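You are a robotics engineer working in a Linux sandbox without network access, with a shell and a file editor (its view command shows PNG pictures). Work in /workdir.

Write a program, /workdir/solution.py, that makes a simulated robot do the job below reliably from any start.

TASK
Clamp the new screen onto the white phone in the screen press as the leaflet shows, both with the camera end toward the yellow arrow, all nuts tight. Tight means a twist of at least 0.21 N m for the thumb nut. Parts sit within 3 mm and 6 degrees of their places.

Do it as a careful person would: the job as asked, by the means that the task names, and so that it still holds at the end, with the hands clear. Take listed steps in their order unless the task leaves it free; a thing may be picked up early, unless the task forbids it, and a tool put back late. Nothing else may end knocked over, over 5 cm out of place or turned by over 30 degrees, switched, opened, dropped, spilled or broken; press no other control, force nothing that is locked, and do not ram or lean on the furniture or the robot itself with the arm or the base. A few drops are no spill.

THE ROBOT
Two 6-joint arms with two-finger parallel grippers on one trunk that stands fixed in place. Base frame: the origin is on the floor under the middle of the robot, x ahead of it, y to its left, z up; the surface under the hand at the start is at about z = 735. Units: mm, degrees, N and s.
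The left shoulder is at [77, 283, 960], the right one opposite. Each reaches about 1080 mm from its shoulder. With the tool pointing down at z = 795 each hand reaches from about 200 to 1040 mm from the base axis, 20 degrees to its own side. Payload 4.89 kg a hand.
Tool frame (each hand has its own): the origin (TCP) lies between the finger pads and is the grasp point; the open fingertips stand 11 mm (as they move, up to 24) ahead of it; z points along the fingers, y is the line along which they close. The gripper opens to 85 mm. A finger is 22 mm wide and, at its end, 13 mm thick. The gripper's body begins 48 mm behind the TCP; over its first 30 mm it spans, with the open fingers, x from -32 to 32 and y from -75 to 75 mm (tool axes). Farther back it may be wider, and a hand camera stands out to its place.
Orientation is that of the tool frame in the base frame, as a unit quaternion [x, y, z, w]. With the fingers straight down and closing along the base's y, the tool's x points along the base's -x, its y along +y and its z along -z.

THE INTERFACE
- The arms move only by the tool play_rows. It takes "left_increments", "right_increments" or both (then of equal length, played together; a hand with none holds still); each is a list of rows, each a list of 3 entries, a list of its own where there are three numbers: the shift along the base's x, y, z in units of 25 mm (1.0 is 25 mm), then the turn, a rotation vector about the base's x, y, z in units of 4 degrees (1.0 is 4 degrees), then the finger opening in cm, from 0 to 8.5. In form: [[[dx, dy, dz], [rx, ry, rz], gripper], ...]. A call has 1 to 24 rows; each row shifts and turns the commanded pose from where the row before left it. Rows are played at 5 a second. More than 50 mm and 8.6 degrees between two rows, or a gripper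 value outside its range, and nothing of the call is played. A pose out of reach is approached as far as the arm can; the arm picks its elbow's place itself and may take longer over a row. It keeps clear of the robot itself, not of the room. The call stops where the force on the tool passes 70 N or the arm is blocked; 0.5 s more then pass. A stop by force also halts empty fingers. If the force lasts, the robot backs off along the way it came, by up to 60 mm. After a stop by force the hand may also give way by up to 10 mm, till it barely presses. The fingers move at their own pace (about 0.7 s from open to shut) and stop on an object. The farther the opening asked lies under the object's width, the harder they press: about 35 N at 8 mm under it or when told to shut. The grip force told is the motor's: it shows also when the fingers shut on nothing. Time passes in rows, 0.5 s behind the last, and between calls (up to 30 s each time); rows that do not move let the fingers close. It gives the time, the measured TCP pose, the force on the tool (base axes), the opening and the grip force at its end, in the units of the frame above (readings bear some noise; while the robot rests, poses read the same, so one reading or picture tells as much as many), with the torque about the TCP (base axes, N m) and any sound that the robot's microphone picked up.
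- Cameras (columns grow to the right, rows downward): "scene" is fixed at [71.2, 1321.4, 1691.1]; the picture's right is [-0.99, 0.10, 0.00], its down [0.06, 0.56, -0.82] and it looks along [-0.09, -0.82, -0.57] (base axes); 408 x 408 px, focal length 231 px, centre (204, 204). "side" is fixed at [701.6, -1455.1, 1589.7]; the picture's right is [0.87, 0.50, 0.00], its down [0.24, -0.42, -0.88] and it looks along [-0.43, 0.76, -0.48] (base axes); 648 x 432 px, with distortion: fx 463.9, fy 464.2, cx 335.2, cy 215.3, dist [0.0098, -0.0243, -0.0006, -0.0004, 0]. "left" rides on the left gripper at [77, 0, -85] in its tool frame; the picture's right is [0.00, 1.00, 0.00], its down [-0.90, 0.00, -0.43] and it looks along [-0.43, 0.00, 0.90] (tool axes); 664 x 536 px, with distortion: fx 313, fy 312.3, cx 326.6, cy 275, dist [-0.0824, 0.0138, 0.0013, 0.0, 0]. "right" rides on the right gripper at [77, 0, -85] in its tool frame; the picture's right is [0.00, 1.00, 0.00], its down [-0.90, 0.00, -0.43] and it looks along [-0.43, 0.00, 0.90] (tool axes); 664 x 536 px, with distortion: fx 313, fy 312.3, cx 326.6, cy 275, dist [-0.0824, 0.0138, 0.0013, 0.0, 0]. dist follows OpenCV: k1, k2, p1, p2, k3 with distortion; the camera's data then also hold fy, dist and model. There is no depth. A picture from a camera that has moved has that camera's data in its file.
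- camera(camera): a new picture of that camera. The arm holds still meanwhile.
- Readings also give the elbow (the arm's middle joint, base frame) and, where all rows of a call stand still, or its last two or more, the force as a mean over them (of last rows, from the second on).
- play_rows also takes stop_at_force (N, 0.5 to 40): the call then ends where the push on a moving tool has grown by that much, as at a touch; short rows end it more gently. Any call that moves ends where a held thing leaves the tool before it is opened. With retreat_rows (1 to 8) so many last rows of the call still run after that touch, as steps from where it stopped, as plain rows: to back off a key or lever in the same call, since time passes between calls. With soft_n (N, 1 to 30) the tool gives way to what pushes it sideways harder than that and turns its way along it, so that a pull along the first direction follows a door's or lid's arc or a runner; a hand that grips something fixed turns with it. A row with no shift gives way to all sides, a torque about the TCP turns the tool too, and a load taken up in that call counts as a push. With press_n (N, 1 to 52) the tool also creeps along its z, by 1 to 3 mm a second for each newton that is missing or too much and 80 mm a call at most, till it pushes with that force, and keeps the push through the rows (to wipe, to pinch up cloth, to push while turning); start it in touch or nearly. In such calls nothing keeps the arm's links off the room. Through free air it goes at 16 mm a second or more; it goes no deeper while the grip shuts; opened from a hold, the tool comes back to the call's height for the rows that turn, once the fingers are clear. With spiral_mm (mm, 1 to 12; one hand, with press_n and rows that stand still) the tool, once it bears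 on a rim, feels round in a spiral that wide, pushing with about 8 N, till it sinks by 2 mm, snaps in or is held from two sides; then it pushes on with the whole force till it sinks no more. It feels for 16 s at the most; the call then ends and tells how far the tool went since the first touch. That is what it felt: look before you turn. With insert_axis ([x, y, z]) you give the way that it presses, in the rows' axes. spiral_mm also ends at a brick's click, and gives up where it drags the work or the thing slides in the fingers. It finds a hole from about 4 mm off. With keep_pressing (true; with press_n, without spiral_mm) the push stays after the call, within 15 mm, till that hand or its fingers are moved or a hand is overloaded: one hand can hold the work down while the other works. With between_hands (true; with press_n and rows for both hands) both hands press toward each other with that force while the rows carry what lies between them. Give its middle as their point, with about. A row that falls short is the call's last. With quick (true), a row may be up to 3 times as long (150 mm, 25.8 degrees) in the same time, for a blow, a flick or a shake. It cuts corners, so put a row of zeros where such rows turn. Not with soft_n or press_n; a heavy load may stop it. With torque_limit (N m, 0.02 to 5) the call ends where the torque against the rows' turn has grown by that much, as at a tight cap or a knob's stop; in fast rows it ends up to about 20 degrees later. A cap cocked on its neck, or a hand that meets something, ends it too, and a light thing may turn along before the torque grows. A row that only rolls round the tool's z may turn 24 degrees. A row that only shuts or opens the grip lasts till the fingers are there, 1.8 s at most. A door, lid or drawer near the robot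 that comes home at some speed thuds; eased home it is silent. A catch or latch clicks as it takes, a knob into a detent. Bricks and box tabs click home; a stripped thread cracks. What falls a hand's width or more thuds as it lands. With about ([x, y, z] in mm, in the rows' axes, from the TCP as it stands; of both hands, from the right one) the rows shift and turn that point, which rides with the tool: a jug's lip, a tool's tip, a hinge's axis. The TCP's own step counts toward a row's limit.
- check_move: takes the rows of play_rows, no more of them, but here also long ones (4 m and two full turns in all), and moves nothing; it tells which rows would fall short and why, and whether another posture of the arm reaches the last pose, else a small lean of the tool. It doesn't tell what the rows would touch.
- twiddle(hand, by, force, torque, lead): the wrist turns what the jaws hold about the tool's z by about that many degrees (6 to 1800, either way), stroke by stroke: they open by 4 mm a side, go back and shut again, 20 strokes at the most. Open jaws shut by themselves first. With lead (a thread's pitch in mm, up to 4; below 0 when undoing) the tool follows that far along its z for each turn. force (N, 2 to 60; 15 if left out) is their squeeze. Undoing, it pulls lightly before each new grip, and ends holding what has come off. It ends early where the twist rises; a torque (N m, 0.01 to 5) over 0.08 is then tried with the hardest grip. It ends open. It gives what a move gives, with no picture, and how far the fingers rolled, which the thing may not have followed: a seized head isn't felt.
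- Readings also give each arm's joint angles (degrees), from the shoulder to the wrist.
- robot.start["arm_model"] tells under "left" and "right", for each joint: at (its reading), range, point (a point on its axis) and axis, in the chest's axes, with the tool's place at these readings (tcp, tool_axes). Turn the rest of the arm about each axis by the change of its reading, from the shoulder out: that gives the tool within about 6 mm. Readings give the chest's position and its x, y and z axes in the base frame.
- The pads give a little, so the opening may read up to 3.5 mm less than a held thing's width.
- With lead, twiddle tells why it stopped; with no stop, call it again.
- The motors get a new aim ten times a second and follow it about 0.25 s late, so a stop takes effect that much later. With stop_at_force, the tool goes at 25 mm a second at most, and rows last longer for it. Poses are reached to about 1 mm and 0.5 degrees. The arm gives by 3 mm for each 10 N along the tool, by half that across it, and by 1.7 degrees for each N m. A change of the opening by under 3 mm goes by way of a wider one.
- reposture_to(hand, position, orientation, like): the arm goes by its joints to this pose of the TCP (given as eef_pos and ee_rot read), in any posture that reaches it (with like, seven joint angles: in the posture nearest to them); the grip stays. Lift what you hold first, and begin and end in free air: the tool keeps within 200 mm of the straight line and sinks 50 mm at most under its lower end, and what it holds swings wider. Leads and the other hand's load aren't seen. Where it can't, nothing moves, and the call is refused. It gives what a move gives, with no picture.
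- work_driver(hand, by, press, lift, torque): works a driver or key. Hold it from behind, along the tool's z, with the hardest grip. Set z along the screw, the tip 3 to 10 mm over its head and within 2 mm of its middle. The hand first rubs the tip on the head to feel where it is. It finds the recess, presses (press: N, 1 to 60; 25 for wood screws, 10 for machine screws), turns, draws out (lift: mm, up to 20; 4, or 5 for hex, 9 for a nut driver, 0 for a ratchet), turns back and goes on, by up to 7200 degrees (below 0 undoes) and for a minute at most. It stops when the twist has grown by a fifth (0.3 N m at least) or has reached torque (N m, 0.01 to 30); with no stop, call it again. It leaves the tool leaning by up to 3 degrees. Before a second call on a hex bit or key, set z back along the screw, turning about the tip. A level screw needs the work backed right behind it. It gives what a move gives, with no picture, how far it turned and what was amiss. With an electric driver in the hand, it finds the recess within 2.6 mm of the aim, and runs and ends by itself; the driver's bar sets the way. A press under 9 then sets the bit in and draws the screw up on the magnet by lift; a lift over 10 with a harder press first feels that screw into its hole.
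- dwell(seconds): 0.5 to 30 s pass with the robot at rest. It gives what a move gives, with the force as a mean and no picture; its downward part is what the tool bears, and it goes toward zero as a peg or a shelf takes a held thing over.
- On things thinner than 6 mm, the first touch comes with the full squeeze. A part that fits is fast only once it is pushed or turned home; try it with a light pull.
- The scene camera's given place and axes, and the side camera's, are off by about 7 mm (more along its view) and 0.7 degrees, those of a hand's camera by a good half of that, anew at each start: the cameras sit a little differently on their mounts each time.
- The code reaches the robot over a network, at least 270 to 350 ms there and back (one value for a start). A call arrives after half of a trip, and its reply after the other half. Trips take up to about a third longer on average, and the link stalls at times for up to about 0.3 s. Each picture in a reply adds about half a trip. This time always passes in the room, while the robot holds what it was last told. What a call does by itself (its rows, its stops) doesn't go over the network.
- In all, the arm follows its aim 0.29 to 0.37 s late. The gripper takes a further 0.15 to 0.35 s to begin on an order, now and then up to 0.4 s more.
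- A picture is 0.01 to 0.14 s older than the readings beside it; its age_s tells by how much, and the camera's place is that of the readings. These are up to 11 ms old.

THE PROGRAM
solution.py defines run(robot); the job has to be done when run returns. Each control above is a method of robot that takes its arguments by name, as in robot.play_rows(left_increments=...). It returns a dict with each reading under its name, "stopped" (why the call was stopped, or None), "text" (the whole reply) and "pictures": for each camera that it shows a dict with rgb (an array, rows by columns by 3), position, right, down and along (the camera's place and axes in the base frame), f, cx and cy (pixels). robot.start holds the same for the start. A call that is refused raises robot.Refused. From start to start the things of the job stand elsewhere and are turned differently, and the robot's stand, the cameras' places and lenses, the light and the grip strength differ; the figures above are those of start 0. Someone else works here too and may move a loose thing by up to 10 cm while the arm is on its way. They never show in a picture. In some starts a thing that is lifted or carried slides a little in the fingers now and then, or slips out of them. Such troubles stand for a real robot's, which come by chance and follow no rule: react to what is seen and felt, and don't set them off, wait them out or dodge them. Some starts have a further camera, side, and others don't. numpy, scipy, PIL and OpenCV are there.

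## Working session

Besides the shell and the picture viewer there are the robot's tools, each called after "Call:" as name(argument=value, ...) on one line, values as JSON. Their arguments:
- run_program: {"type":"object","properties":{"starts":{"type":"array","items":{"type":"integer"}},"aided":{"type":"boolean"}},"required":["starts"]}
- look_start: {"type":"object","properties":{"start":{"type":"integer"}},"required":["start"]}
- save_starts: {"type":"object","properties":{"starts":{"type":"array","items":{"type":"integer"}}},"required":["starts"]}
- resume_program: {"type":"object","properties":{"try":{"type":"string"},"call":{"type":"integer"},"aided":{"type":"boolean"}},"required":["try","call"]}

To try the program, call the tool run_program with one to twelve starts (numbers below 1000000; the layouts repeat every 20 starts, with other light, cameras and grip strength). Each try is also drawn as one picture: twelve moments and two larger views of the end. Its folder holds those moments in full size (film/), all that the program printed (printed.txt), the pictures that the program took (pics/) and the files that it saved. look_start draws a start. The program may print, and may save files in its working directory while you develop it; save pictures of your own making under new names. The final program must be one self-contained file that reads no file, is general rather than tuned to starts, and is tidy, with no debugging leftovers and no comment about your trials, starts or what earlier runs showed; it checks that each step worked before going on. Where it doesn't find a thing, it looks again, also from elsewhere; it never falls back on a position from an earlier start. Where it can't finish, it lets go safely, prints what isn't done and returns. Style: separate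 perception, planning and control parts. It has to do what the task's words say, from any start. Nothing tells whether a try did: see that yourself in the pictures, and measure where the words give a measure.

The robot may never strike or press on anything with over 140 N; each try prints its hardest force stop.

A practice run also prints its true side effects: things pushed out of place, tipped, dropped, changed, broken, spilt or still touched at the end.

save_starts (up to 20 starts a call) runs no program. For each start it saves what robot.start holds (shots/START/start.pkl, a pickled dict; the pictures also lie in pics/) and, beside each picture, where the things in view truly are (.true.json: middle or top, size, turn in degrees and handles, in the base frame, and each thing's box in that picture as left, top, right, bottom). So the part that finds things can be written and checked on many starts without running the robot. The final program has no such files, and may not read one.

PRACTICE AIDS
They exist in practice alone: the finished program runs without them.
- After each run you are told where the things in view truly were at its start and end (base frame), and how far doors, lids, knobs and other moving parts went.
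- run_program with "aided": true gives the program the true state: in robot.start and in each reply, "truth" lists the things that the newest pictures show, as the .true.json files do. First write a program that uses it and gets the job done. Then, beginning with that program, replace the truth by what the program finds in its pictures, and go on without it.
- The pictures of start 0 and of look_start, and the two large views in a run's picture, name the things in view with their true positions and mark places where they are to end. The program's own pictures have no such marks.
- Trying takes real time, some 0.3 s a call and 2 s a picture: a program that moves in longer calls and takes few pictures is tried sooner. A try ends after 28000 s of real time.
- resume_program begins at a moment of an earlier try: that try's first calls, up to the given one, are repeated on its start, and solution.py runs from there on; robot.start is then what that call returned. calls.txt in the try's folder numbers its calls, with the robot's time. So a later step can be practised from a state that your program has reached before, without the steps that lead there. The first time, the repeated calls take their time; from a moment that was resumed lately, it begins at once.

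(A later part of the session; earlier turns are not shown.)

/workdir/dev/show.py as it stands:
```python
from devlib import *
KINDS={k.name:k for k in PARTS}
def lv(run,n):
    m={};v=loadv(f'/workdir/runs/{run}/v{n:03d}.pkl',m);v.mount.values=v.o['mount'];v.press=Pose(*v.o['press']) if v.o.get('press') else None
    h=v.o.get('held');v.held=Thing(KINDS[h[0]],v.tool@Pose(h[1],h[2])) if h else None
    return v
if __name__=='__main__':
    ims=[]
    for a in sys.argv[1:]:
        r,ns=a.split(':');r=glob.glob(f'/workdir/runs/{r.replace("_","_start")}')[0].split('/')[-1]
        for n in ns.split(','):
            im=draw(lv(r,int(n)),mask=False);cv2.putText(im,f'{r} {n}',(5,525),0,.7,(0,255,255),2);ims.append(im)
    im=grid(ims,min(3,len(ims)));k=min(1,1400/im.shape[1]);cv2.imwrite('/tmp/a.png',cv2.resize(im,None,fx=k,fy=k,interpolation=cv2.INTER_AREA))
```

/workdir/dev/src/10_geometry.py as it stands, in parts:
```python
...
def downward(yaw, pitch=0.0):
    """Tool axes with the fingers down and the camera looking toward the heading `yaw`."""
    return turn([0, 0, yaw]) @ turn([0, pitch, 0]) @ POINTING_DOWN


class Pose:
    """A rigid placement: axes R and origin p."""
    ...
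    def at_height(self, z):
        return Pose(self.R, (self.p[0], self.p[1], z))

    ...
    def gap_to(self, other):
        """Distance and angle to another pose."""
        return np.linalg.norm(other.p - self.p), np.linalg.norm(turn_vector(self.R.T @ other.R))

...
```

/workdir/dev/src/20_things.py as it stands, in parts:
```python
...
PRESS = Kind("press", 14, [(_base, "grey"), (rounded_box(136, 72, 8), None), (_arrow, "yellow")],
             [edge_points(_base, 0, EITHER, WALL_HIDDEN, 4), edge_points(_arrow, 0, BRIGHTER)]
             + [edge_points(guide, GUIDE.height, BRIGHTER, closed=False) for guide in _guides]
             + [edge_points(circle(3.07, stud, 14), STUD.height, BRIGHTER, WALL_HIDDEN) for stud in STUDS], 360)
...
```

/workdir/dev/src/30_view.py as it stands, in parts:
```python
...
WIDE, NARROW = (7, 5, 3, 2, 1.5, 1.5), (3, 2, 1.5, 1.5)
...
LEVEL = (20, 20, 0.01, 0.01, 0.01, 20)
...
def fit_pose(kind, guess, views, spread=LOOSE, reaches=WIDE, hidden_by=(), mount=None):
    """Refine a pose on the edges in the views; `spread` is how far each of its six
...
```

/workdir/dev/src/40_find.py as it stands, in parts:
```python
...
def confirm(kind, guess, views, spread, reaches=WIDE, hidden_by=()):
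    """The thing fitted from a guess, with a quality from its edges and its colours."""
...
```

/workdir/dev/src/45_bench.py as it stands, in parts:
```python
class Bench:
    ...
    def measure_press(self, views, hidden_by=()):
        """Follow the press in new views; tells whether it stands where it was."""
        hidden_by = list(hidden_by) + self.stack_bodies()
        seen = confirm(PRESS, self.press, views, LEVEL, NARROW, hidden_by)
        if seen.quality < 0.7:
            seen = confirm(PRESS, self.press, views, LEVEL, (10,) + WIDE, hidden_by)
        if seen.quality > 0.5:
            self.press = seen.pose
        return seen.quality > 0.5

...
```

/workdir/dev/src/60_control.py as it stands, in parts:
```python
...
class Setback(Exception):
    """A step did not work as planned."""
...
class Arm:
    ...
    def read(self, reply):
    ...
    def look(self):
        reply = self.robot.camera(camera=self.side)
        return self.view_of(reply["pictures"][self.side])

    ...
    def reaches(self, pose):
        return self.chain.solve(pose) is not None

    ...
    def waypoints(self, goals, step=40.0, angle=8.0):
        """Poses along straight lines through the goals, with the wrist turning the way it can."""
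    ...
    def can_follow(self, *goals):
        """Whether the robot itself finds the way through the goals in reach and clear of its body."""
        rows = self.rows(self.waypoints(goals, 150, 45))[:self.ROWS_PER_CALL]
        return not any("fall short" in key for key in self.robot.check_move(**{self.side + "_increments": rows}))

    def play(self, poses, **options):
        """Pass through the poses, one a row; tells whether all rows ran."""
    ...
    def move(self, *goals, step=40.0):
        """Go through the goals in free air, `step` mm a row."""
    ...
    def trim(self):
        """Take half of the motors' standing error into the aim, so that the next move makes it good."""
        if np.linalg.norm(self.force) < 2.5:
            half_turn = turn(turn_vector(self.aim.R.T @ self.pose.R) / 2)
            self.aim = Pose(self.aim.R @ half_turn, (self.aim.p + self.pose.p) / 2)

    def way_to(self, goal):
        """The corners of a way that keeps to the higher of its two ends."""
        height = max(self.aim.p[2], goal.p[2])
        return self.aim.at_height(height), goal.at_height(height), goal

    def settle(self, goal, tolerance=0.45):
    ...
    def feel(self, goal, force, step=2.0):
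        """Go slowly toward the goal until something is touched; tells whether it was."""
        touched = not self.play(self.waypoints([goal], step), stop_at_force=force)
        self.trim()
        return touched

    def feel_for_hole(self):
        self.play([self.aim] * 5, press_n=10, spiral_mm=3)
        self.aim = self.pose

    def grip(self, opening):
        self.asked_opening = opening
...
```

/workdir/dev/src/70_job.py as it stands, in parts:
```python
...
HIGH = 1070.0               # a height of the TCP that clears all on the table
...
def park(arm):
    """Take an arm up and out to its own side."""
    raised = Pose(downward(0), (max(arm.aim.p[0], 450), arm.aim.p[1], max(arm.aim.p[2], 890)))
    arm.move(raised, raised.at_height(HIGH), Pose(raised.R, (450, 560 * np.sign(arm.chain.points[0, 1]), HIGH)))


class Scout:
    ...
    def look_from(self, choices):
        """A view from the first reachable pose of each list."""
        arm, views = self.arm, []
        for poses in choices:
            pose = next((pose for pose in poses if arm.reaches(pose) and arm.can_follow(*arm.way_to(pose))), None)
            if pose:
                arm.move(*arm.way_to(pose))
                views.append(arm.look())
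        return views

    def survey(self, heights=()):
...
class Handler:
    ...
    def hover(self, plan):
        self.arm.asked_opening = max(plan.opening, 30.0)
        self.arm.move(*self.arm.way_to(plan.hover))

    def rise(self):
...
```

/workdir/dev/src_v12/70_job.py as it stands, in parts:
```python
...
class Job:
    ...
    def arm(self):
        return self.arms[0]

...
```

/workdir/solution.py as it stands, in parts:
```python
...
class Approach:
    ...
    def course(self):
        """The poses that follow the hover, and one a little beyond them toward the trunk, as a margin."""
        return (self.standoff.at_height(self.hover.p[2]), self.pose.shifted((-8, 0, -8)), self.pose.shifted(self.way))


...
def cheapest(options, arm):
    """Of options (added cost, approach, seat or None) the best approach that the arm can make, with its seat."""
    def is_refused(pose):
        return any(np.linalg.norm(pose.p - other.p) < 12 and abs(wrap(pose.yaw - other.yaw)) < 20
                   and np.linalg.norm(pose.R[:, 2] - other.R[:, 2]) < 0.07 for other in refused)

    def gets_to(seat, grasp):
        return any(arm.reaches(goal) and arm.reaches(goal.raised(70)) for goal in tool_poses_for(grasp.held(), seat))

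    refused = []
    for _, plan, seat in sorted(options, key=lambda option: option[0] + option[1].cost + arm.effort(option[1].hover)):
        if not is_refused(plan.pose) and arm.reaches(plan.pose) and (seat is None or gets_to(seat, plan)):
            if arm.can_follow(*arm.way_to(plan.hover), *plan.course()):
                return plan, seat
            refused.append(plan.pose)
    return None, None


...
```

```bash
cd /workdir/runs; grep -v check_move 016_start131/log.txt | cut -c1-230 | head -130; grep -c check_move 016_start131/log.txt
```

```text
== fit_part red bed #1 t=0.0
    off #12 [-1.16  2.3   2.5 ] F[-0.9 -0.4  0.1]
  survey right pic7 press (338.6,34.4,750.8) y13.0 t0.0 mount [-1.66  0.4   2.07 -0.2   0.27 -0.39] unexpl 2796
      thumb  (269.2,-217.0,750.8) y-13.4 t0.7 q1.00; thumb  (330.5,-113.0,750.8) y-6.0 t0.8 q1.00; thumb  (394.0,-91.8,750.8) y-4.2 t0.4 q1.00; pressu (498.8,-160.0,753.4) y17.3 t9.2 q1.00; thumb  (366.2,-178.5,750.8) y11.1 t0.5 q
  hover pic8 red bed (316.0,172.1,749.4) y10.7 t0.1 h11 tilt0 Grasp c1.0
    glance pic8 n=13
  Grasp red bed (316.4,172.4,749.4) y10.8 t0.1 q0.99 h11 [ 0.    0.   14.96] tilt0 open70 depth4.5 cost1.0
  [down dz=[ 1.01 -0.13  0.48]] #32 t=62.1 (315.4,172.1,763.8) y-168.9 t0.2 F[-0.4 -0.2  0.3] w=69.7 g=0.1  
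  [picked] #34 t=66.3 (315.9,173.0,773.4) y-169.4 t0.3 F[ 0.8  0.  -0.2] w=58.0 g=24.3  
  aim pic9 held [-0.81  0.41 14.97] d[0.03 0.41 0.01][ 0.08 -0.26  0.11] q[0.96, 0.92] dpress [-0.18  0.03  0.  ]
  aim pic10 held [-0.09  0.45 14.99] d[-0.72  0.05 -0.02][-0.52 -0.4  -0.02] q[0.98, 0.84] dpress [-0.11  0.17  0.  ]
  [  touch10 left 12.3] #41 t=76.7 (338.4,34.6,780.8) y-167.1 t0.2 F[-0.1 -0.8 -0.3] w=58.0 g=24.3 stopped in row 9 (right hand): the force on the tool changed 
  [  touch10 left 2.3] #42 t=79.2 (338.6,34.7,770.8) y-167.0 t0.3 F[ 0.4 -0.6 -0.1] w=58.0 g=24.9 stopped in row 7 (right hand): the force on the tool changed 
  [pushed [ 0.    0.29 -0.23]] #42 t=79.2 (338.6,34.7,770.8) y-167.0 t0.3 F[ 0.4 -0.6 -0.1] w=58.0 g=24.9 stopped in row 7 (right hand): the force on the tool changed 
  seat pic11 q1.00 (0.4,0.2,-0.6) y0.0 t0.0
== fit_part phone #45 t=83.2
  hover pic12 phone (520.9,144.4,749.9) y-25.9 t0.5 h-26 tilt0 Grasp c0.8
    glance pic12 n=12
  Grasp phone (521.1,144.9,749.9) y-25.8 t0.5 q0.98 h-26 [ 0.    0.   13.96] tilt0 open70 depth5.5 cost0.8
  [down dz=[ 0.03  0.25 -0.63]] #53 t=99.1 (521.2,145.1,764.4) y154.2 t0.2 F[ 0.3 -0.6  0.4] w=70.2 g=0.0  
  [picked] #55 t=102.5 (520.9,145.0,773.0) y154.2 t0.2 F[-0.2  0.2 -1.3] w=58.0 g=20.7  
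  aim pic13 held [ 0.22  0.48 14.33] d[-0.22  0.48  0.46][ 0.19 -0.38 -0.06] q[0.95, 0.88] dpress [0.03 0.18 0.  ]
  aim pic14 held [ 0.28  0.49 14.28] d[-0.07  0.01  0.05][ 0.    0.05 -0.07] q[0.91, 0.82] dpress [-0.32  0.06 -0.  ]
  [  touch10 left 7.2] #63 t=115.2 (339.0,34.8,780.9) y-167.0 t0.7 F[-1.2 -0.6 -2. ] w=58.0 g=20.8 stopped in row 12 (right hand): the force on the tool change 
  [pushed [ 0.5  -0.05  0.71]] #64 t=117.0 (339.3,34.5,776.9) y-167.0 t0.7 F[-4.1  1.   5.2] w=58.0 g=20.8  
  seat pic15 q1.00 (-0.0,-0.3,0.1) y0.1 t0.0
== fit_part screen #67 t=121.3
    off #69 [ 3.87 -0.76  1.59] F[-0.3 -0.4 -0.4]
  survey right pic22 press (338.4,34.3,750.8) y13.0 t0.0 mount [-1.66  0.4   2.07 -0.2   0.27 -0.39] unexpl 2848
      thumb  (269.2,-216.9,750.8) y-13.6 t0.7 q1.00; thumb  (330.5,-112.8,750.8) y-6.1 t0.8 q1.00; thumb  (393.8,-91.7,750.8) y-4.3 t0.4 q1.00; pressu (498.7,-160.0,753.3) y17.4 t9.3 q1.00; thumb  (366.1,-178.3,750.8) y11.2 t0.5 q
  hover pic23 yellow pad (519.7,-31.2,750.5) y129.4 t1.8 h129 tilt0 Grasp c6.4
    glance pic23 n=12
  Grasp yellow pad (519.9,-31.4,750.5) y129.4 t1.8 q1.00 h129 [ 0.    0.   14.96] tilt0 open70 depth4.5 cost6.4
  [down dz=[-1.28  0.08 -0.43]] #98 t=184.7 (519.0,-30.5,764.2) y-50.6 t0.1 F[ 0.5  0.2 -0.1] w=70.3 g=0.0  
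  [picked] #100 t=188.7 (519.7,-31.8,774.4) y-50.6 t0.1 F[-0.2 -0.3  0. ] w=58.0 g=24.5  
  [  touch4 left 9.6] #104 t=199.7 (451.2,139.3,763.8) y165.1 t0.4 F[ 1.  -0.7  0.5] w=58.0 g=24.4 stopped in row 5 (right hand): the force on the tool changed 
  set aside (450.4,139.4,747.4) y-14.9 t0.4
    glance pic24 n=12
    off #121 [1.91 3.88 0.93] F[-0.2 -0.4 -0.4]
  survey right pic31 press (338.6,34.5,750.8) y13.0 t0.0 mount [-1.66  0.4   2.07 -0.2   0.27 -0.39] unexpl 0
      thumb  (330.6,-112.7,750.8) y-6.1 t0.8 q1.00; thumb  (393.9,-91.6,750.8) y-4.3 t0.4 q1.00; thumb  (366.1,-178.2,750.8) y11.2 t0.5 q1.00; thumb  (269.3,-216.8,750.8) y-13.8 t0.7 q1.00; pressu (498.9,-160.0,753.2) y17.3 t9.3 q
  hover pic32 screen (529.9,-2.2,745.5) y166.9 t0.2 h-13 tilt0 Grasp c0.0
    glance pic32 n=13
  Grasp screen (530.2,-2.0,745.6) y166.9 t0.2 q1.00 h-13 [ 0.    0.   15.96] tilt0 open70 depth3.5 cost0.0
  [down dz=[-0.05 -1.02 -0.29]] #136 t=255.8 (530.0,-3.0,761.8) y166.7 t0.1 F[ 1.1  0.  -0.8] w=69.8 g=0.1  
  [picked] #138 t=259.8 (529.5,-1.7,772.1) y167.3 t0.2 F[ 0.3  0.3 -0.3] w=58.1 g=24.8  
  aim pic33 held [ 0.27  0.43 15.37] d[ 0.25 -0.43  0.98][ 1.72  0.11 -0.23] q[0.99, 0.96] dpress [-0.15 -0.76  0.  ]
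  aim pic34 held [ 0.27  0.45 15.39] d[ 0.   -0.02 -0.02][-0.   -0.09 -0.08] q[1.0, 0.94] dpress [-0.3  -0.15  0.  ]
    settle n=6 [-0.08 -0.16 -1.17]
  [guides pic35 caught=False q[0.94, 1.0] [0.05 0.07 0.06]] #152 t=281.6 (338.0,33.7,783.9) y13.3 t0.1 F[-0.1  1.8 -0.7] w=58.1 g=24.9  
  [pushed [ 0.42 -0.16  0.33]] #153 t=283.9 (338.2,33.8,780.4) y13.3 t0.2 F[-0.5 -0.2  3.9] w=58.1 g=24.8  
    off #155 [-1.07  1.71  4.09] F[0.4 0.5 0. ]
  seat pic36 q0.94 (0.1,-0.3,0.4) y-0.1 t0.1
== fit_part yellow pad #156 t=288.6
  hover pic37 yellow pad (450.8,139.1,747.3) y-15.3 t4.7 h-15 tilt5 Grasp c1.3
    glance pic37 n=12
  Grasp yellow pad (451.0,139.3,747.3) y-15.3 t4.7 q1.00 h-15 [-0.    0.   15.12] tilt5 open70 depth4.3 cost1.3
  [down dz=[-0.78  0.05 -1.12]] #166 t=310.9 (450.4,139.2,763.5) y164.8 t4.6 F[-0.4  1.1 -0.5] w=70.0 g=0.2  
  [picked] #168 t=314.4 (449.3,138.9,771.9) y164.8 t4.8 F[-0.6  0.7 -0.5] w=58.0 g=19.8  
  aim pic38 held [ 1.07  0.52 15.49] d[-0.6   0.52 -0.24][-0.92 -0.83 -0.18] q[0.96, 0.94] dpress [0.47 0.62 0.  ]
  aim pic39 held [ 1.11  0.49 15.53] d[-0.04 -0.02 -0.04][0.01 0.05 0.1 ] q[0.94, 0.93] dpress [-0.    0.49  0.  ]
    settle n=6 [ 0.02  0.79 -0.5 ]
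  [pushed [-0.78  0.19 -0.9 ]] #180 t=331.9 (339.2,34.9,783.9) y-166.9 t0.3 F[ 0.6 -0.6  2.6] w=58.0 g=20.4  
  seat pic40 q0.96 (-0.8,0.2,-0.0) y-0.0 t0.2
== fit_part pressure plate #183 t=335.9
  hover pic41 pressure plate (499.2,-159.8,753.2) y17.4 t9.2 h17 tilt9 Grasp c0.8
    glance pic41 n=11
  Grasp pressure plate (499.2,-159.8,753.1) y17.2 t9.2 q1.00 h17 [ 0.    0.   10.28] tilt9 open70 depth9.2 cost0.8
  [down dz=[-0.63  1.16 -0.23]] #190 t=351.6 (499.4,-156.8,763.3) y-162.7 t9.3 F[0.7 0.4 0.1] w=70.1 g=0.1  
  [picked] #192 t=355.0 (499.4,-158.1,773.0) y-162.7 t9.3 F[-0.4 -0.2 -2.8] w=57.9 g=20.6  
  aim pic42 held [ 0.43  0.41 11.21] d[ 0.24  0.41 -0.51][ 0.84 -0.35  0.14] q[0.93, 0.96] dpress [-0.1   0.29  0.  ]
  aim pic43 held [ 0.46  0.41 11.09] d[-0.04  0.01  0.12][ 0.    0.04 -0.14] q[0.95, 0.86] dpress [ 0.14 -0.08 -0.  ]
    settle n=6 [-0.57 -0.58 -0.43]
  [pushed [ 0.23  0.42 -1.53]] #204 t=372.2 (339.4,35.0,788.8) y-166.9 t0.3 F[ 0.1 -0.8  1.9] w=57.9 g=21.1  
  seat pic44 q1.00 (-0.3,0.0,-0.5) y0.1 t0.0
== fit_part cross bar #207 t=376.7
  hover pic45 cross bar (325.1,163.2,744.8) y-0.0 t0.1 h-0 tilt0 Grasp c0.6
    glance pic45 n=10
  Grasp cross bar (324.8,163.4,744.8) y-0.0 t0.1 q1.00 h-0 [ 0.    0.   16.81] tilt0 open32 depth7.5 cost0.6
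    settle n=0 [-0.34  0.33 -0.92]
  [down dz=[-0.76  0.83  0.02]] #214 t=391.6 (325.6,164.2,761.6) y180.0 t0.1 F[ 0.1  0.3 -0.6] w=31.7 g=0.0  
!! SETBACK #216 pic45 q[0.98, 1.0, 0.96, 0.96] the fingers did not close on the cross bar
  [TAKE STOCK] #216 t=395.7 (325.7,164.2,761.6) y180.0 t0.1 F[1.1 0.8 0.5] w=31.7 g=0.2  
    off #222 [2.89 1.69 1.79] F[-0.2  0.1 -0.2]
  survey right pic52 press (338.5,34.3,750.8) y13.0 t0.0 mount [-1.66  0.4   2.07 -0.2   0.27 -0.39] unexpl 0
      thumb  (393.9,-91.7,750.8) y-4.5 t0.4 q1.00; thumb  (330.6,-112.9,750.8) y-6.2 t0.8 q1.00; thumb  (366.2,-178.3,750.8) y11.3 t0.5 q1.00; thumb  (269.2,-216.8,750.8) y-13.9 t0.7 q1.00; cross  (405.6,177.9,744.8) y1.6 t0.2 q1.
  hover pic53 cross bar (325.1,214.9,744.8) y-0.1 t1.3 h-0 tilt0 Grasp c0.6
    glance pic53 n=10
  Grasp cross bar (324.9,215.3,744.8) y-0.0 t1.3 q0.99 h-0 [ 0.    0.   16.81] tilt0 open32 depth7.5 cost0.6
  [down dz=[-0.48  0.68  0.42]] #246 t=451.7 (325.4,216.0,761.2) y-179.8 t0.1 F[-0.2  0.2  0.2] w=32.5 g=0.1  
  [picked] #248 t=455.1 (324.8,215.1,772.0) y-179.8 t0.1 F[-0.2  0.   0.1] w=20.2 g=21.6  
  aim pic54 held [ 0.03  0.42 16.35] d[0.42 0.42 0.14][ 0.03  0.3  -0.07] q[0.94, 0.93] dpress [-0.25 -0.19  0.  ]
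    settle n=6 [-0.59 -0.   -0.07]
  [pushed [ 0.61  0.6  -0.37]] #258 t=473.4 (374.4,43.1,802.8) y-76.9 t0.2 F[-4.  -1.1  7.2] w=20.2 g=21.6  
  seat pic55 q0.99 (0.1,-0.8,-0.3) y0.0 t0.1
== fit_part cross bar #261 t=478.0
  hover pic56 cross bar (405.6,177.9,744.8) y1.6 t0.2 h2 tilt0 Grasp c1.8
    glance pic56 n=9
  Grasp cross bar (405.5,178.3,744.8) y1.7 t0.2 q1.00 h2 [-12.     0.    16.81] tilt0 open32 depth7.5 cost1.8
  [down dz=[ 0.49  0.46 -0.38]] #269 t=495.2 (393.0,178.4,762.0) y-178.2 t0.2 F[-0.3 -1.   1. ] w=31.9 g=0.1  
  [picked] #271 t=498.9 (393.7,177.8,769.8) y-178.3 t0.1 F[-1.  -0.4 -0.3] w=20.1 g=19.4  
  aim pic57 held [-12.91   0.4   16.77] d[0.09 0.4  0.29][ 0.4   0.16 -0.09] q[0.99, 0.93] dpress [-0.32 -0.07  0.  ]
    settle n=6 [-0.15  0.35  0.54]
  [pushed [-0.45  0.25 -0.16]] #281 t=517.3 (305.9,14.2,803.5) y-77.3 t0.2 F[-0.3 -1.   6.1] w=20.1 g=20.1  
  seat pic58 q1.00 (0.7,0.2,-0.3) y-0.6 t0.1
== fit_part buffer #284 t=521.6
  hover pic59 buffer (415.7,208.8,748.8) y0.1 t0.5 h60 tilt0 Grasp c0.4
    glance pic59 n=8
  Grasp buffer (415.4,208.9,748.8) y0.1 t0.5 q0.96 h60 [ 0.    0.   12.84] tilt0 open31 depth11.5 cost0.4
  [down dz=[0.04 1.   0.05]] #294 t=541.3 (414.5,209.4,761.6) y-119.6 t0.3 F[-0.6  0.5 -0.4] w=31.0 g=0.0  
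  [picked] #296 t=544.7 (416.2,209.4,772.9) y-120.1 t0.4 F[0.4 0.8 0.1] w=18.4 g=18.9  
  aim pic60 held [-0.17  0.53 13.  ] d[-0.38  0.4  -0.02][-0.22  0.16  0.  ] q[0.95, 0.9] dpress [-0.14 -0.03  0.  ]
    settle n=6 [-0.61  0.03 -0.82]
  [pushed [-0.01 -0.17 -0.72]] #306 t=560.6 (363.2,86.5,811.1) y-122.1 t0.4 F[-0.1  1.8  1.9] w=18.4 g=19.5  
  seat pic61 q1.00 (0.0,0.0,0.0) y0.0 t0.0
== fit_part buffer #309 t=564.5
  hover pic62 buffer (218.9,151.3,748.8) y0.1 t0.4 h0 tilt0 Grasp c3.3
    glance pic62 n=7
  Grasp buffer (218.8,151.3,748.8) y0.1 t0.3 q0.96 h0 [ 0.    0.   12.84] tilt0 open31 depth11.5 cost2.2
  [down dz=[ 1.34 -0.2   0.45]] #318 t=583.0 (217.5,151.1,761.2) y179.8 t0.5 F[-0.7  0.3  0.3] w=30.6 g=0.0  
  [picked] #320 t=586.5 (218.7,150.8,772.2) y-179.7 t0.4 F[-0.8 -0.5  0.4] w=18.8 g=21.0  
    off #322 [ 3.7  -1.56  0.7 ] F[-0.8 -0.3  0.1]
  aim pic63 held [-1.67  0.5  12.56] d[ 0.41  0.5  -0.07][-0.02  0.15  0.  ] q[1.0, 0.96] dpress [ 0.42  0.12 -0.  ]
  [  touch10 left 1.7] #326 t=597.9 (312.3,-19.3,810.6) y-122.4 t0.1 F[ 3.5 -1.2  0.6] w=18.8 g=21.0 stopped in row 15 (right hand): the force on the tool change 
  [pushed [-1.39  0.56 -0.79]] #326 t=597.9 (312.3,-19.3,810.6) y-122.4 t0.1 F[ 3.5 -1.2  0.6] w=18.8 g=21.0 stopped in row 15 (right hand): the force on the tool change 
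  seat pic64 q1.00 (0.0,0.0,0.0) y0.0 t0.0
== fit_part buffer #329 t=602.0
  hover pic65 buffer (209.3,109.3,748.5) y0.1 t12.0 h0 tilt12 Grasp c6.9
    glance pic65 n=6
  Grasp buffer (209.6,109.4,748.6) y0.1 t12.0 q0.96 h0 [ 0. -0. 13.] tilt12 open31 depth11.3 cost6.8
625
```

```bash
cd /workdir/runs; grep -v check_move 016_start131/log.txt | sed -n 131,146p | cut -c1-600; grep check_move 016_start131/log.txt | sed 's/row [0-9, ]*(row [0-9]*: //; s/short by.*//' | cut -c1-140 | sort | uniq -c | sort -rn | head; cd ../dev; python show.py 016_131:1,3,59,70 016_126:13,16
```

```text
  [down dz=[-0.44 -1.01 -0.32]] #343 t=623.5 (207.3,108.4,761.7) y-179.6 t12.0 F[ 0.5 -0.1 -0.2] w=31.0 g=0.1  
  [picked] #345 t=627.2 (207.8,109.4,771.5) y-180.0 t11.8 F[-0.4 -1.  -0.2] w=18.7 g=19.9  
  aim pic66 held [ 0.79  0.48 13.5 ] d[ 0.08  0.48 -0.15][-0.07  0.17  0.  ] q[1.0, 0.94] dpress [ 0.21 -0.66  0.  ]
    settle n=6 [-0.49  0.47 -0.63]
  [pushed [-0.09  0.27 -0.93]] #355 t=644.1 (384.6,-2.0,811.4) y-122.4 t0.4 F[-1.1  0.6  3.1] w=18.7 g=20.1  
  seat pic67 q1.00 (0.0,0.0,0.0) y0.0 t0.0
== fit_part buffer #358 t=648.0
!! SETBACK #434 pic67 q[0.98, 1.0, 0.94, 0.96] it is not to be found within reach
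  [TAKE STOCK] #434 t=648.0 (384.9,-3.2,861.8) y-122.4 t0.1 F[-0.3 -0.7 -0.2] w=28.0 g=0.2  
    off #446 [-2.22 -0.27 -4.82] F[ 0.2  1.1 -0.5]
    off #452 [ 1.47 -0.9   3.09] F[-0.3 -0.2 -0.2]
  survey right pic74 press (338.4,34.3,750.8) y12.9 t0.0 mount [-1.66  0.4   2.07 -0.2   0.27 -0.39] unexpl 0
      thumb  (330.6,-112.8,750.8) y-6.1 t0.8 q1.00; thumb  (366.2,-178.3,750.8) y11.3 t0.5 q1.00; thumb  (269.3,-216.9,750.8) y-14.1 t0.7 q1.00; buffer (226.6,253.6,747.8) y0.0 t11.3 q0.98; thumb  (393.9,-91.6,750.8) y-4.4 t0.4 q0.98
!! SETBACK #534 pic74 q[1.0, 0.98, 0.98, 1.0] it is not to be found within reach
  [TAKE STOCK] #534 t=713.0 (332.2,0.2,904.3) y-100.2 t19.9 F[ 0.1  0.5 -0.3] w=85.3 g=0.1  
    off #548 [ 0.44 -0.79  3.43] F[ 0.1 -0.4 -1.3]
    608     check_move: right hand would fall short: the arm would meet the other arm; 
     17     check_move: right hand would fall short: joint 3 at its end (1 is at the shoulder); 
```

View /tmp/a.png

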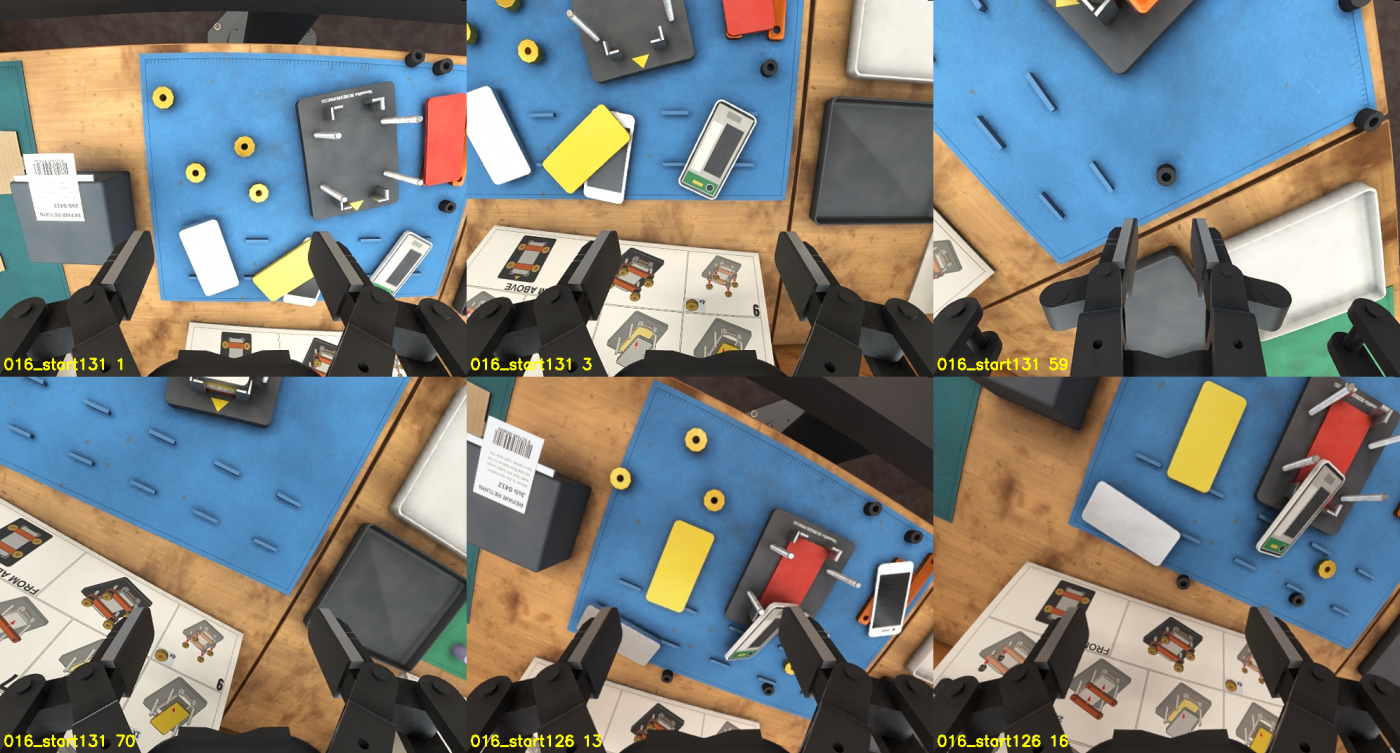

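```bash
cd /workdir/runs; for s in 112 113 114 115 122 128; do echo "--- $s $(grep -m1 -o 'survey [a-z]*' 016_start$s/log.txt)"; grep -v check_move 016_start$s/log.txt | grep -B3 SETBACK | cut -c1-200; done; for s in 116 117 118; do echo "--- $s $(grep -m1 -o 'survey [a-z]*' 016_start$s/log.txt)"; done; grep -c "meet the other" 016_*/log.txt
```

```text
--- 112 survey left
    glance pic28 n=10
  Grasp pressure plate (515.0,-175.0,750.2) y7.3 t3.6 q1.00 h7 [0.   0.   9.96] tilt4 open70 depth9.5 cost0.5
  [  touch4 left 3.0] #151 t=302.2 (514.0,-174.8,763.1) y-172.5 t3.2 F[ 1.1 -0.5  0.2] w=70.3 g=0.1 stopped in row 8 (left hand): the force on the tool changed  
!! SETBACK #151 pic28 q[0.18, 0.45, 0.28, 0.19] the fingers did not get down beside the pressure plate
--
    glance pic36 n=11
  Grasp pressure plate (469.8,-206.8,746.9) y3.0 t0.3 q1.00 h3 [0.   0.   9.96] tilt0 open70 depth9.5 cost4.1
  [  touch5 left 11.4] #179 t=354.2 (469.7,-206.0,783.7) y-176.8 t0.3 F[-0.2  0.5  0.1] w=70.3 g=0.2 stopped in row 21 (left hand): the force on the tool changed 
!! SETBACK #179 pic36 q[1.0, 1.0, 0.82, 0.83] the hand met something on its way down to the pressure plate
--- 113 survey right
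    glance pic8 n=15
  Grasp red bed (501.8,155.6,745.9) y-150.5 t9.4 q0.98 h30 [ 0.    0.41 10.56] tilt0 open70 depth4.2 cost4.4
  [down dz=[ 0.23  0.51 -3.44]] #30 t=57.4 (501.5,155.6,759.9) y-150.6 t0.4 F[0.1 0.4 2.6] w=70.6 g=1.2  
!! SETBACK #32 pic8 q[0.98, 1.0, 1.0, 0.98] the fingers did not close on the red bed
--- 114 survey right
  Grasp yellow pad (504.6,-81.9,747.8) y-0.3 t0.2 q1.00 h-0 [ 0.    0.   14.96] tilt0 open70 depth4.5 cost1.0
  [down dz=[-0.23  0.39 -0.03]] #105 t=198.8 (504.8,-81.5,762.8) y-180.0 t0.3 F[ 0.7 -0.7 -0.8] w=69.8 g=0.2  
  [picked] #107 t=202.3 (504.6,-81.7,772.3) y179.5 t0.4 F[-0.1 -0.4  0.9] w=58.4 g=25.7  
!! SETBACK #109 pic21 q[0.36, 0.29, 0.22, 0.32] the yellow pad slipped out of the fingers
--- 115 survey right
    glance pic21 n=12
  Grasp yellow pad (535.1,-66.2,747.2) y-6.1 t12.2 q0.99 h-6 [0.   0.53 8.9 ] tilt0 open70 depth4.5 cost4.7
  [  touch4 left 4.0] #95 t=182.3 (534.7,-66.9,760.1) y173.9 t0.3 F[-0.5  0.2  1.9] w=70.4 g=0.5 stopped in row 6 (right hand): the force on the tool changed 
!! SETBACK #95 pic21 q[0.95, 0.96, 0.96, 0.95] the fingers did not get down beside the yellow pad
--- 122 survey right
    glance pic28 n=11
  Grasp pressure plate (466.0,-205.7,751.4) y1.7 t11.3 q1.00 h2 [12.    0.   13.09] tilt11 open70 depth6.4 cost8.4
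  [  touch5 left 18.8] #151 t=299.6 (478.1,-210.4,795.1) y-178.4 t11.2 F[ 2.5  1.9 -0.2] w=69.9 g=0.0 stopped in row 19 (right hand): the force on the tool change 
!! SETBACK #151 pic28 q[0.88, 0.95, 0.99, 1.0] the hand met something on its way down to the pressure plate
--- 128 survey right
  Grasp red bed (505.1,177.2,748.3) y-179.4 t0.2 q0.98 h1 [ 8.    0.   14.96] tilt0 open70 depth4.5 cost1.8
  [down dz=[ 0.06 -0.2   0.21]] #33 t=60.3 (513.0,177.1,763.0) y-179.5 t0.3 F[0.1 1.  0.2] w=70.5 g=0.0  ['head pan, tilt: [0.9, 54.4]']
  [picked] #35 t=64.5 (514.0,177.0,773.1) y-179.0 t0.3 F[ 0.3 -0.1 -0.4] w=57.8 g=38.0  ['head pan, tilt: [0.9, 54.4]']
!! SETBACK #37 pic8 q[1.0, 0.98, 0.96, 0.13] the red bed slipped out of the fingers
--
    glance pic45 n=12
  Grasp yellow pad (432.4,130.5,741.9) y-91.2 t0.1 q1.00 h89 [ 0.    0.   14.96] tilt0 open70 depth4.5 cost1.0
  [  touch4 left 1.2] #193 t=364.5 (432.7,130.7,757.9) y-91.5 t0.6 F[-0.5  0.1  1.2] w=70.0 g=0.6 stopped in row 6 (right hand): the force on the tool changed ['head pan, tilt: [0.9, 54.4]']
!! SETBACK #193 pic45 q[0.98, 0.99, 0.95, 0.95] the fingers did not get down beside the yellow pad
--- 116 survey right
--- 117 survey right
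--- 118 survey left
016_start112/log.txt:0
016_start113/log.txt:0
016_start114/log.txt:0
016_start115/log.txt:0
016_start116/log.txt:0
016_start117/log.txt:0
016_start118/log.txt:19
016_start119/log.txt:0
016_start122/log.txt:0
016_start126/log.txt:0
016_start128/log.txt:12
016_start131/log.txt:608
```

```bash
cd /workdir; ls shots/11/pics shots/19/pics; python - <<'E'
import cv2,glob,numpy as np
ims=[]
for n in (11,19,6):
    ims.append(cv2.resize(cv2.imread(glob.glob(f'shots/{n}/pics/*scene.png')[0]),(612,612),interpolation=cv2.INTER_CUBIC))
f=cv2.imread('start0/pics/000_side.png');f=cv2.resize(f,(612,408));f=np.vstack([f,np.zeros((204,612,3),np.uint8)])
ims.append(f)
cv2.imwrite('/tmp/a.png',np.vstack([np.hstack(ims[:2]),np.hstack(ims[2:])]))
E
```

```text
shots/11/pics:
000_left.json
000_left.png
000_left.true.json
000_right.json
000_right.png
000_right.true.json
000_scene.json
000_scene.png
000_scene.true.json
000_side.json
000_side.png
000_side.true.json

shots/19/pics:
000_left.json
000_left.png
000_left.true.json
000_right.json
000_right.png
000_right.true.json
000_scene.json
000_scene.png
000_scene.true.json
000_side.json
000_side.png
000_side.true.json
```

View /tmp/a.png

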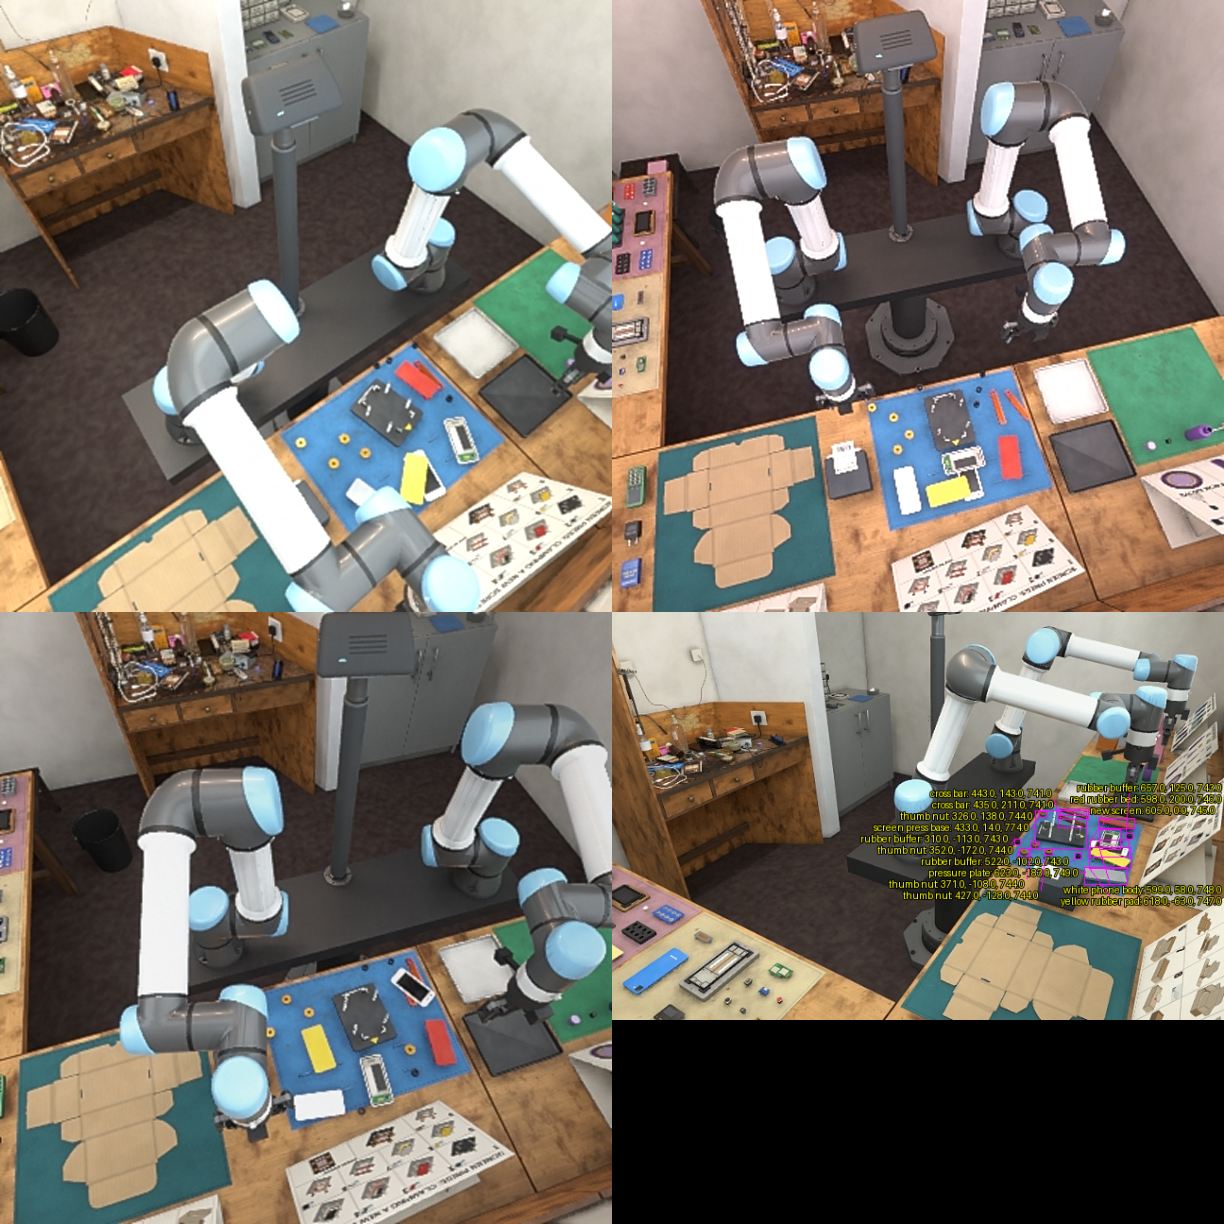

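```bash
cd /workdir/dev; cp -r src src_v16; python - <<'E'
def sub(f,a,b,n=1):
    s=open(f).read();assert s.count(a)>=1,(f,a);s=s.replace(a,b);open(f,'w').write(s)
# way with fallback
sub('src/60_control.py','''    def way_to(self, goal):
        """The corners of a way that keeps to the higher of its two ends."""
        height = max(self.aim.p[2], goal.p[2])
        return self.aim.at_height(height), goal.at_height(height), goal
''','''    def way_to(self, goal, *onward):
        """The corners of a way to the goal that keeps to the higher of its two ends, or else of the straight
        one; None if the arm can follow neither, and go on from there as given."""
        height = max(self.aim.p[2], goal.p[2])
        ways = [self.aim.at_height(height), goal.at_height(height), goal], [goal]
        return next((way for way in ways if self.can_follow(*way, *onward)), None)

    def travel(self, goal):
        """Go to a pose in free air; tells whether there was a way."""
        way = self.reaches(goal) and self.way_to(goal)
        if way:
            self.move(*way)
        return bool(way)
''')
sub('src/50_plan.py','''            if arm.can_follow(*arm.way_to(plan.hover), *plan.course()):''','''            if arm.way_to(plan.hover, *plan.course()):''')
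sub('src/70_job.py','''        arm, views = self.arm, []
        for poses in choices:
            pose = next((pose for pose in poses if arm.reaches(pose) and arm.can_follow(*arm.way_to(pose))), None)
            if pose:
                arm.move(*arm.way_to(pose))
                views.append(arm.look())
        return views
''','''        views = [self.arm.look() for poses in choices if any(map(self.arm.travel, poses))]
        return views or [self.arm.look()]
''')
sub('src/70_job.py','''        self.arm.move(*self.arm.way_to(plan.hover))
''','''        if not self.arm.travel(plan.hover):
            raise Setback(f"the arm finds no way to the {plan.thing.kind.name}")
''')
sub('src/70_job.py','''    """Take an arm up and out to its own side."""
    raised = Pose(downward(0), (max(arm.aim.p[0], 450), arm.aim.p[1], max(arm.aim.p[2], 890)))
    arm.move(raised, raised.at_height(HIGH), Pose(raised.R, (450, 560 * np.sign(arm.chain.points[0, 1]), HIGH)))
''','''    """Take an arm up and out to its own side, so far that its shoulder turns away from the mat too."""
    side = np.sign(arm.chain.points[0, 1])
    raised = Pose(downward(0), (np.clip(arm.aim.p[0], 450, 600), arm.aim.p[1], max(arm.aim.p[2], 890)))
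    arm.move(raised, raised.at_height(HIGH), Pose(raised.R, (480, 600 * side, HIGH)),
             Pose(downward(90 * side), (100, 880 * side, HIGH)))
''')
# a touch counts once it is felt twice
sub('src/60_control.py','''        """Go slowly toward the goal until something is touched; tells whether it was."""
        touched = not self.play(self.waypoints([goal], step), stop_at_force=force)
        self.trim()
        return touched
''','''        """Go slowly toward the goal until something is touched; tells whether it was.
        A jolt of the arm feels like a touch too, so it takes two stops in the same place."""
        for _ in range(5):
            before = self.pose
            touched = not self.play(self.waypoints([goal], step), stop_at_force=force)
            self.trim()
            if not touched or before.gap_to(self.pose)[0] < 1:
                break
        return touched
''')
sub('src/45_bench.py','''        seen = confirm(PRESS, self.press, views, LEVEL, NARROW, hidden_by)
        if seen.quality < 0.7:
            seen = confirm(PRESS, self.press, views, LEVEL, (10,) + WIDE, hidden_by)
''','''        seen = fit_pose(PRESS, self.press, views, LEVEL, NARROW, hidden_by)
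        if seen.quality < 0.7:
            seen = better(seen, confirm(PRESS, self.press, views, LEVEL, (10,) + WIDE, hidden_by))
''')
E
grep -n "key=lambda thing: thing.quality\|key=lambda fit\|key=lambda t" src/*.py; grep -n "arm.feel(" src/*.py
```

```text
src/40_find.py:92:    return max(fits, key=lambda fit: fit.quality).pose
src/45_bench.py:69:        best = max(found, key=lambda thing: thing.quality, default=None)
src/45_bench.py:148:        found = sorted((thing for thing in found if thing.quality >= MIN_QUALITY), key=lambda t: -t.quality)
src/45_bench.py:149:        for thing in sorted(found + unseen, key=lambda t: t.quality < 0.75):
src/45_bench.py:203:                   key=lambda thing: thing.quality)
src/70_job.py:188:            seen = max(seen, fit_pose(kind, expected, [view], LOOSE, (16, 11) + WIDE), key=lambda thing: thing.quality)
src/70_job.py:103:        if arm.feel(plan.standoff, 5, step=4):
src/70_job.py:106:        if arm.feel(plan.at_depth(plan.depth + shallow * (plan.swing + 1.5)), 4):
src/70_job.py:124:        if all(arm.feel(grasp.pose.raised(10), 12, step=4) for _ in range(2)):
src/70_job.py:137:        arm.feel(start.shifted(push.way), 12, step=4)
src/70_job.py:166:        if not arm.feel(arm.aim.at_height(height + 12), 4, step=4):
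src/70_job.py:167:            arm.feel(arm.aim.at_height(height - 4), 4)
src/70_job.py:212:        arm.feel(arm.aim.raised(-height), 10)
src/70_job.py:221:            arm.feel(arm.aim.at_height(goal.p[2] - 2.5), 10)
```

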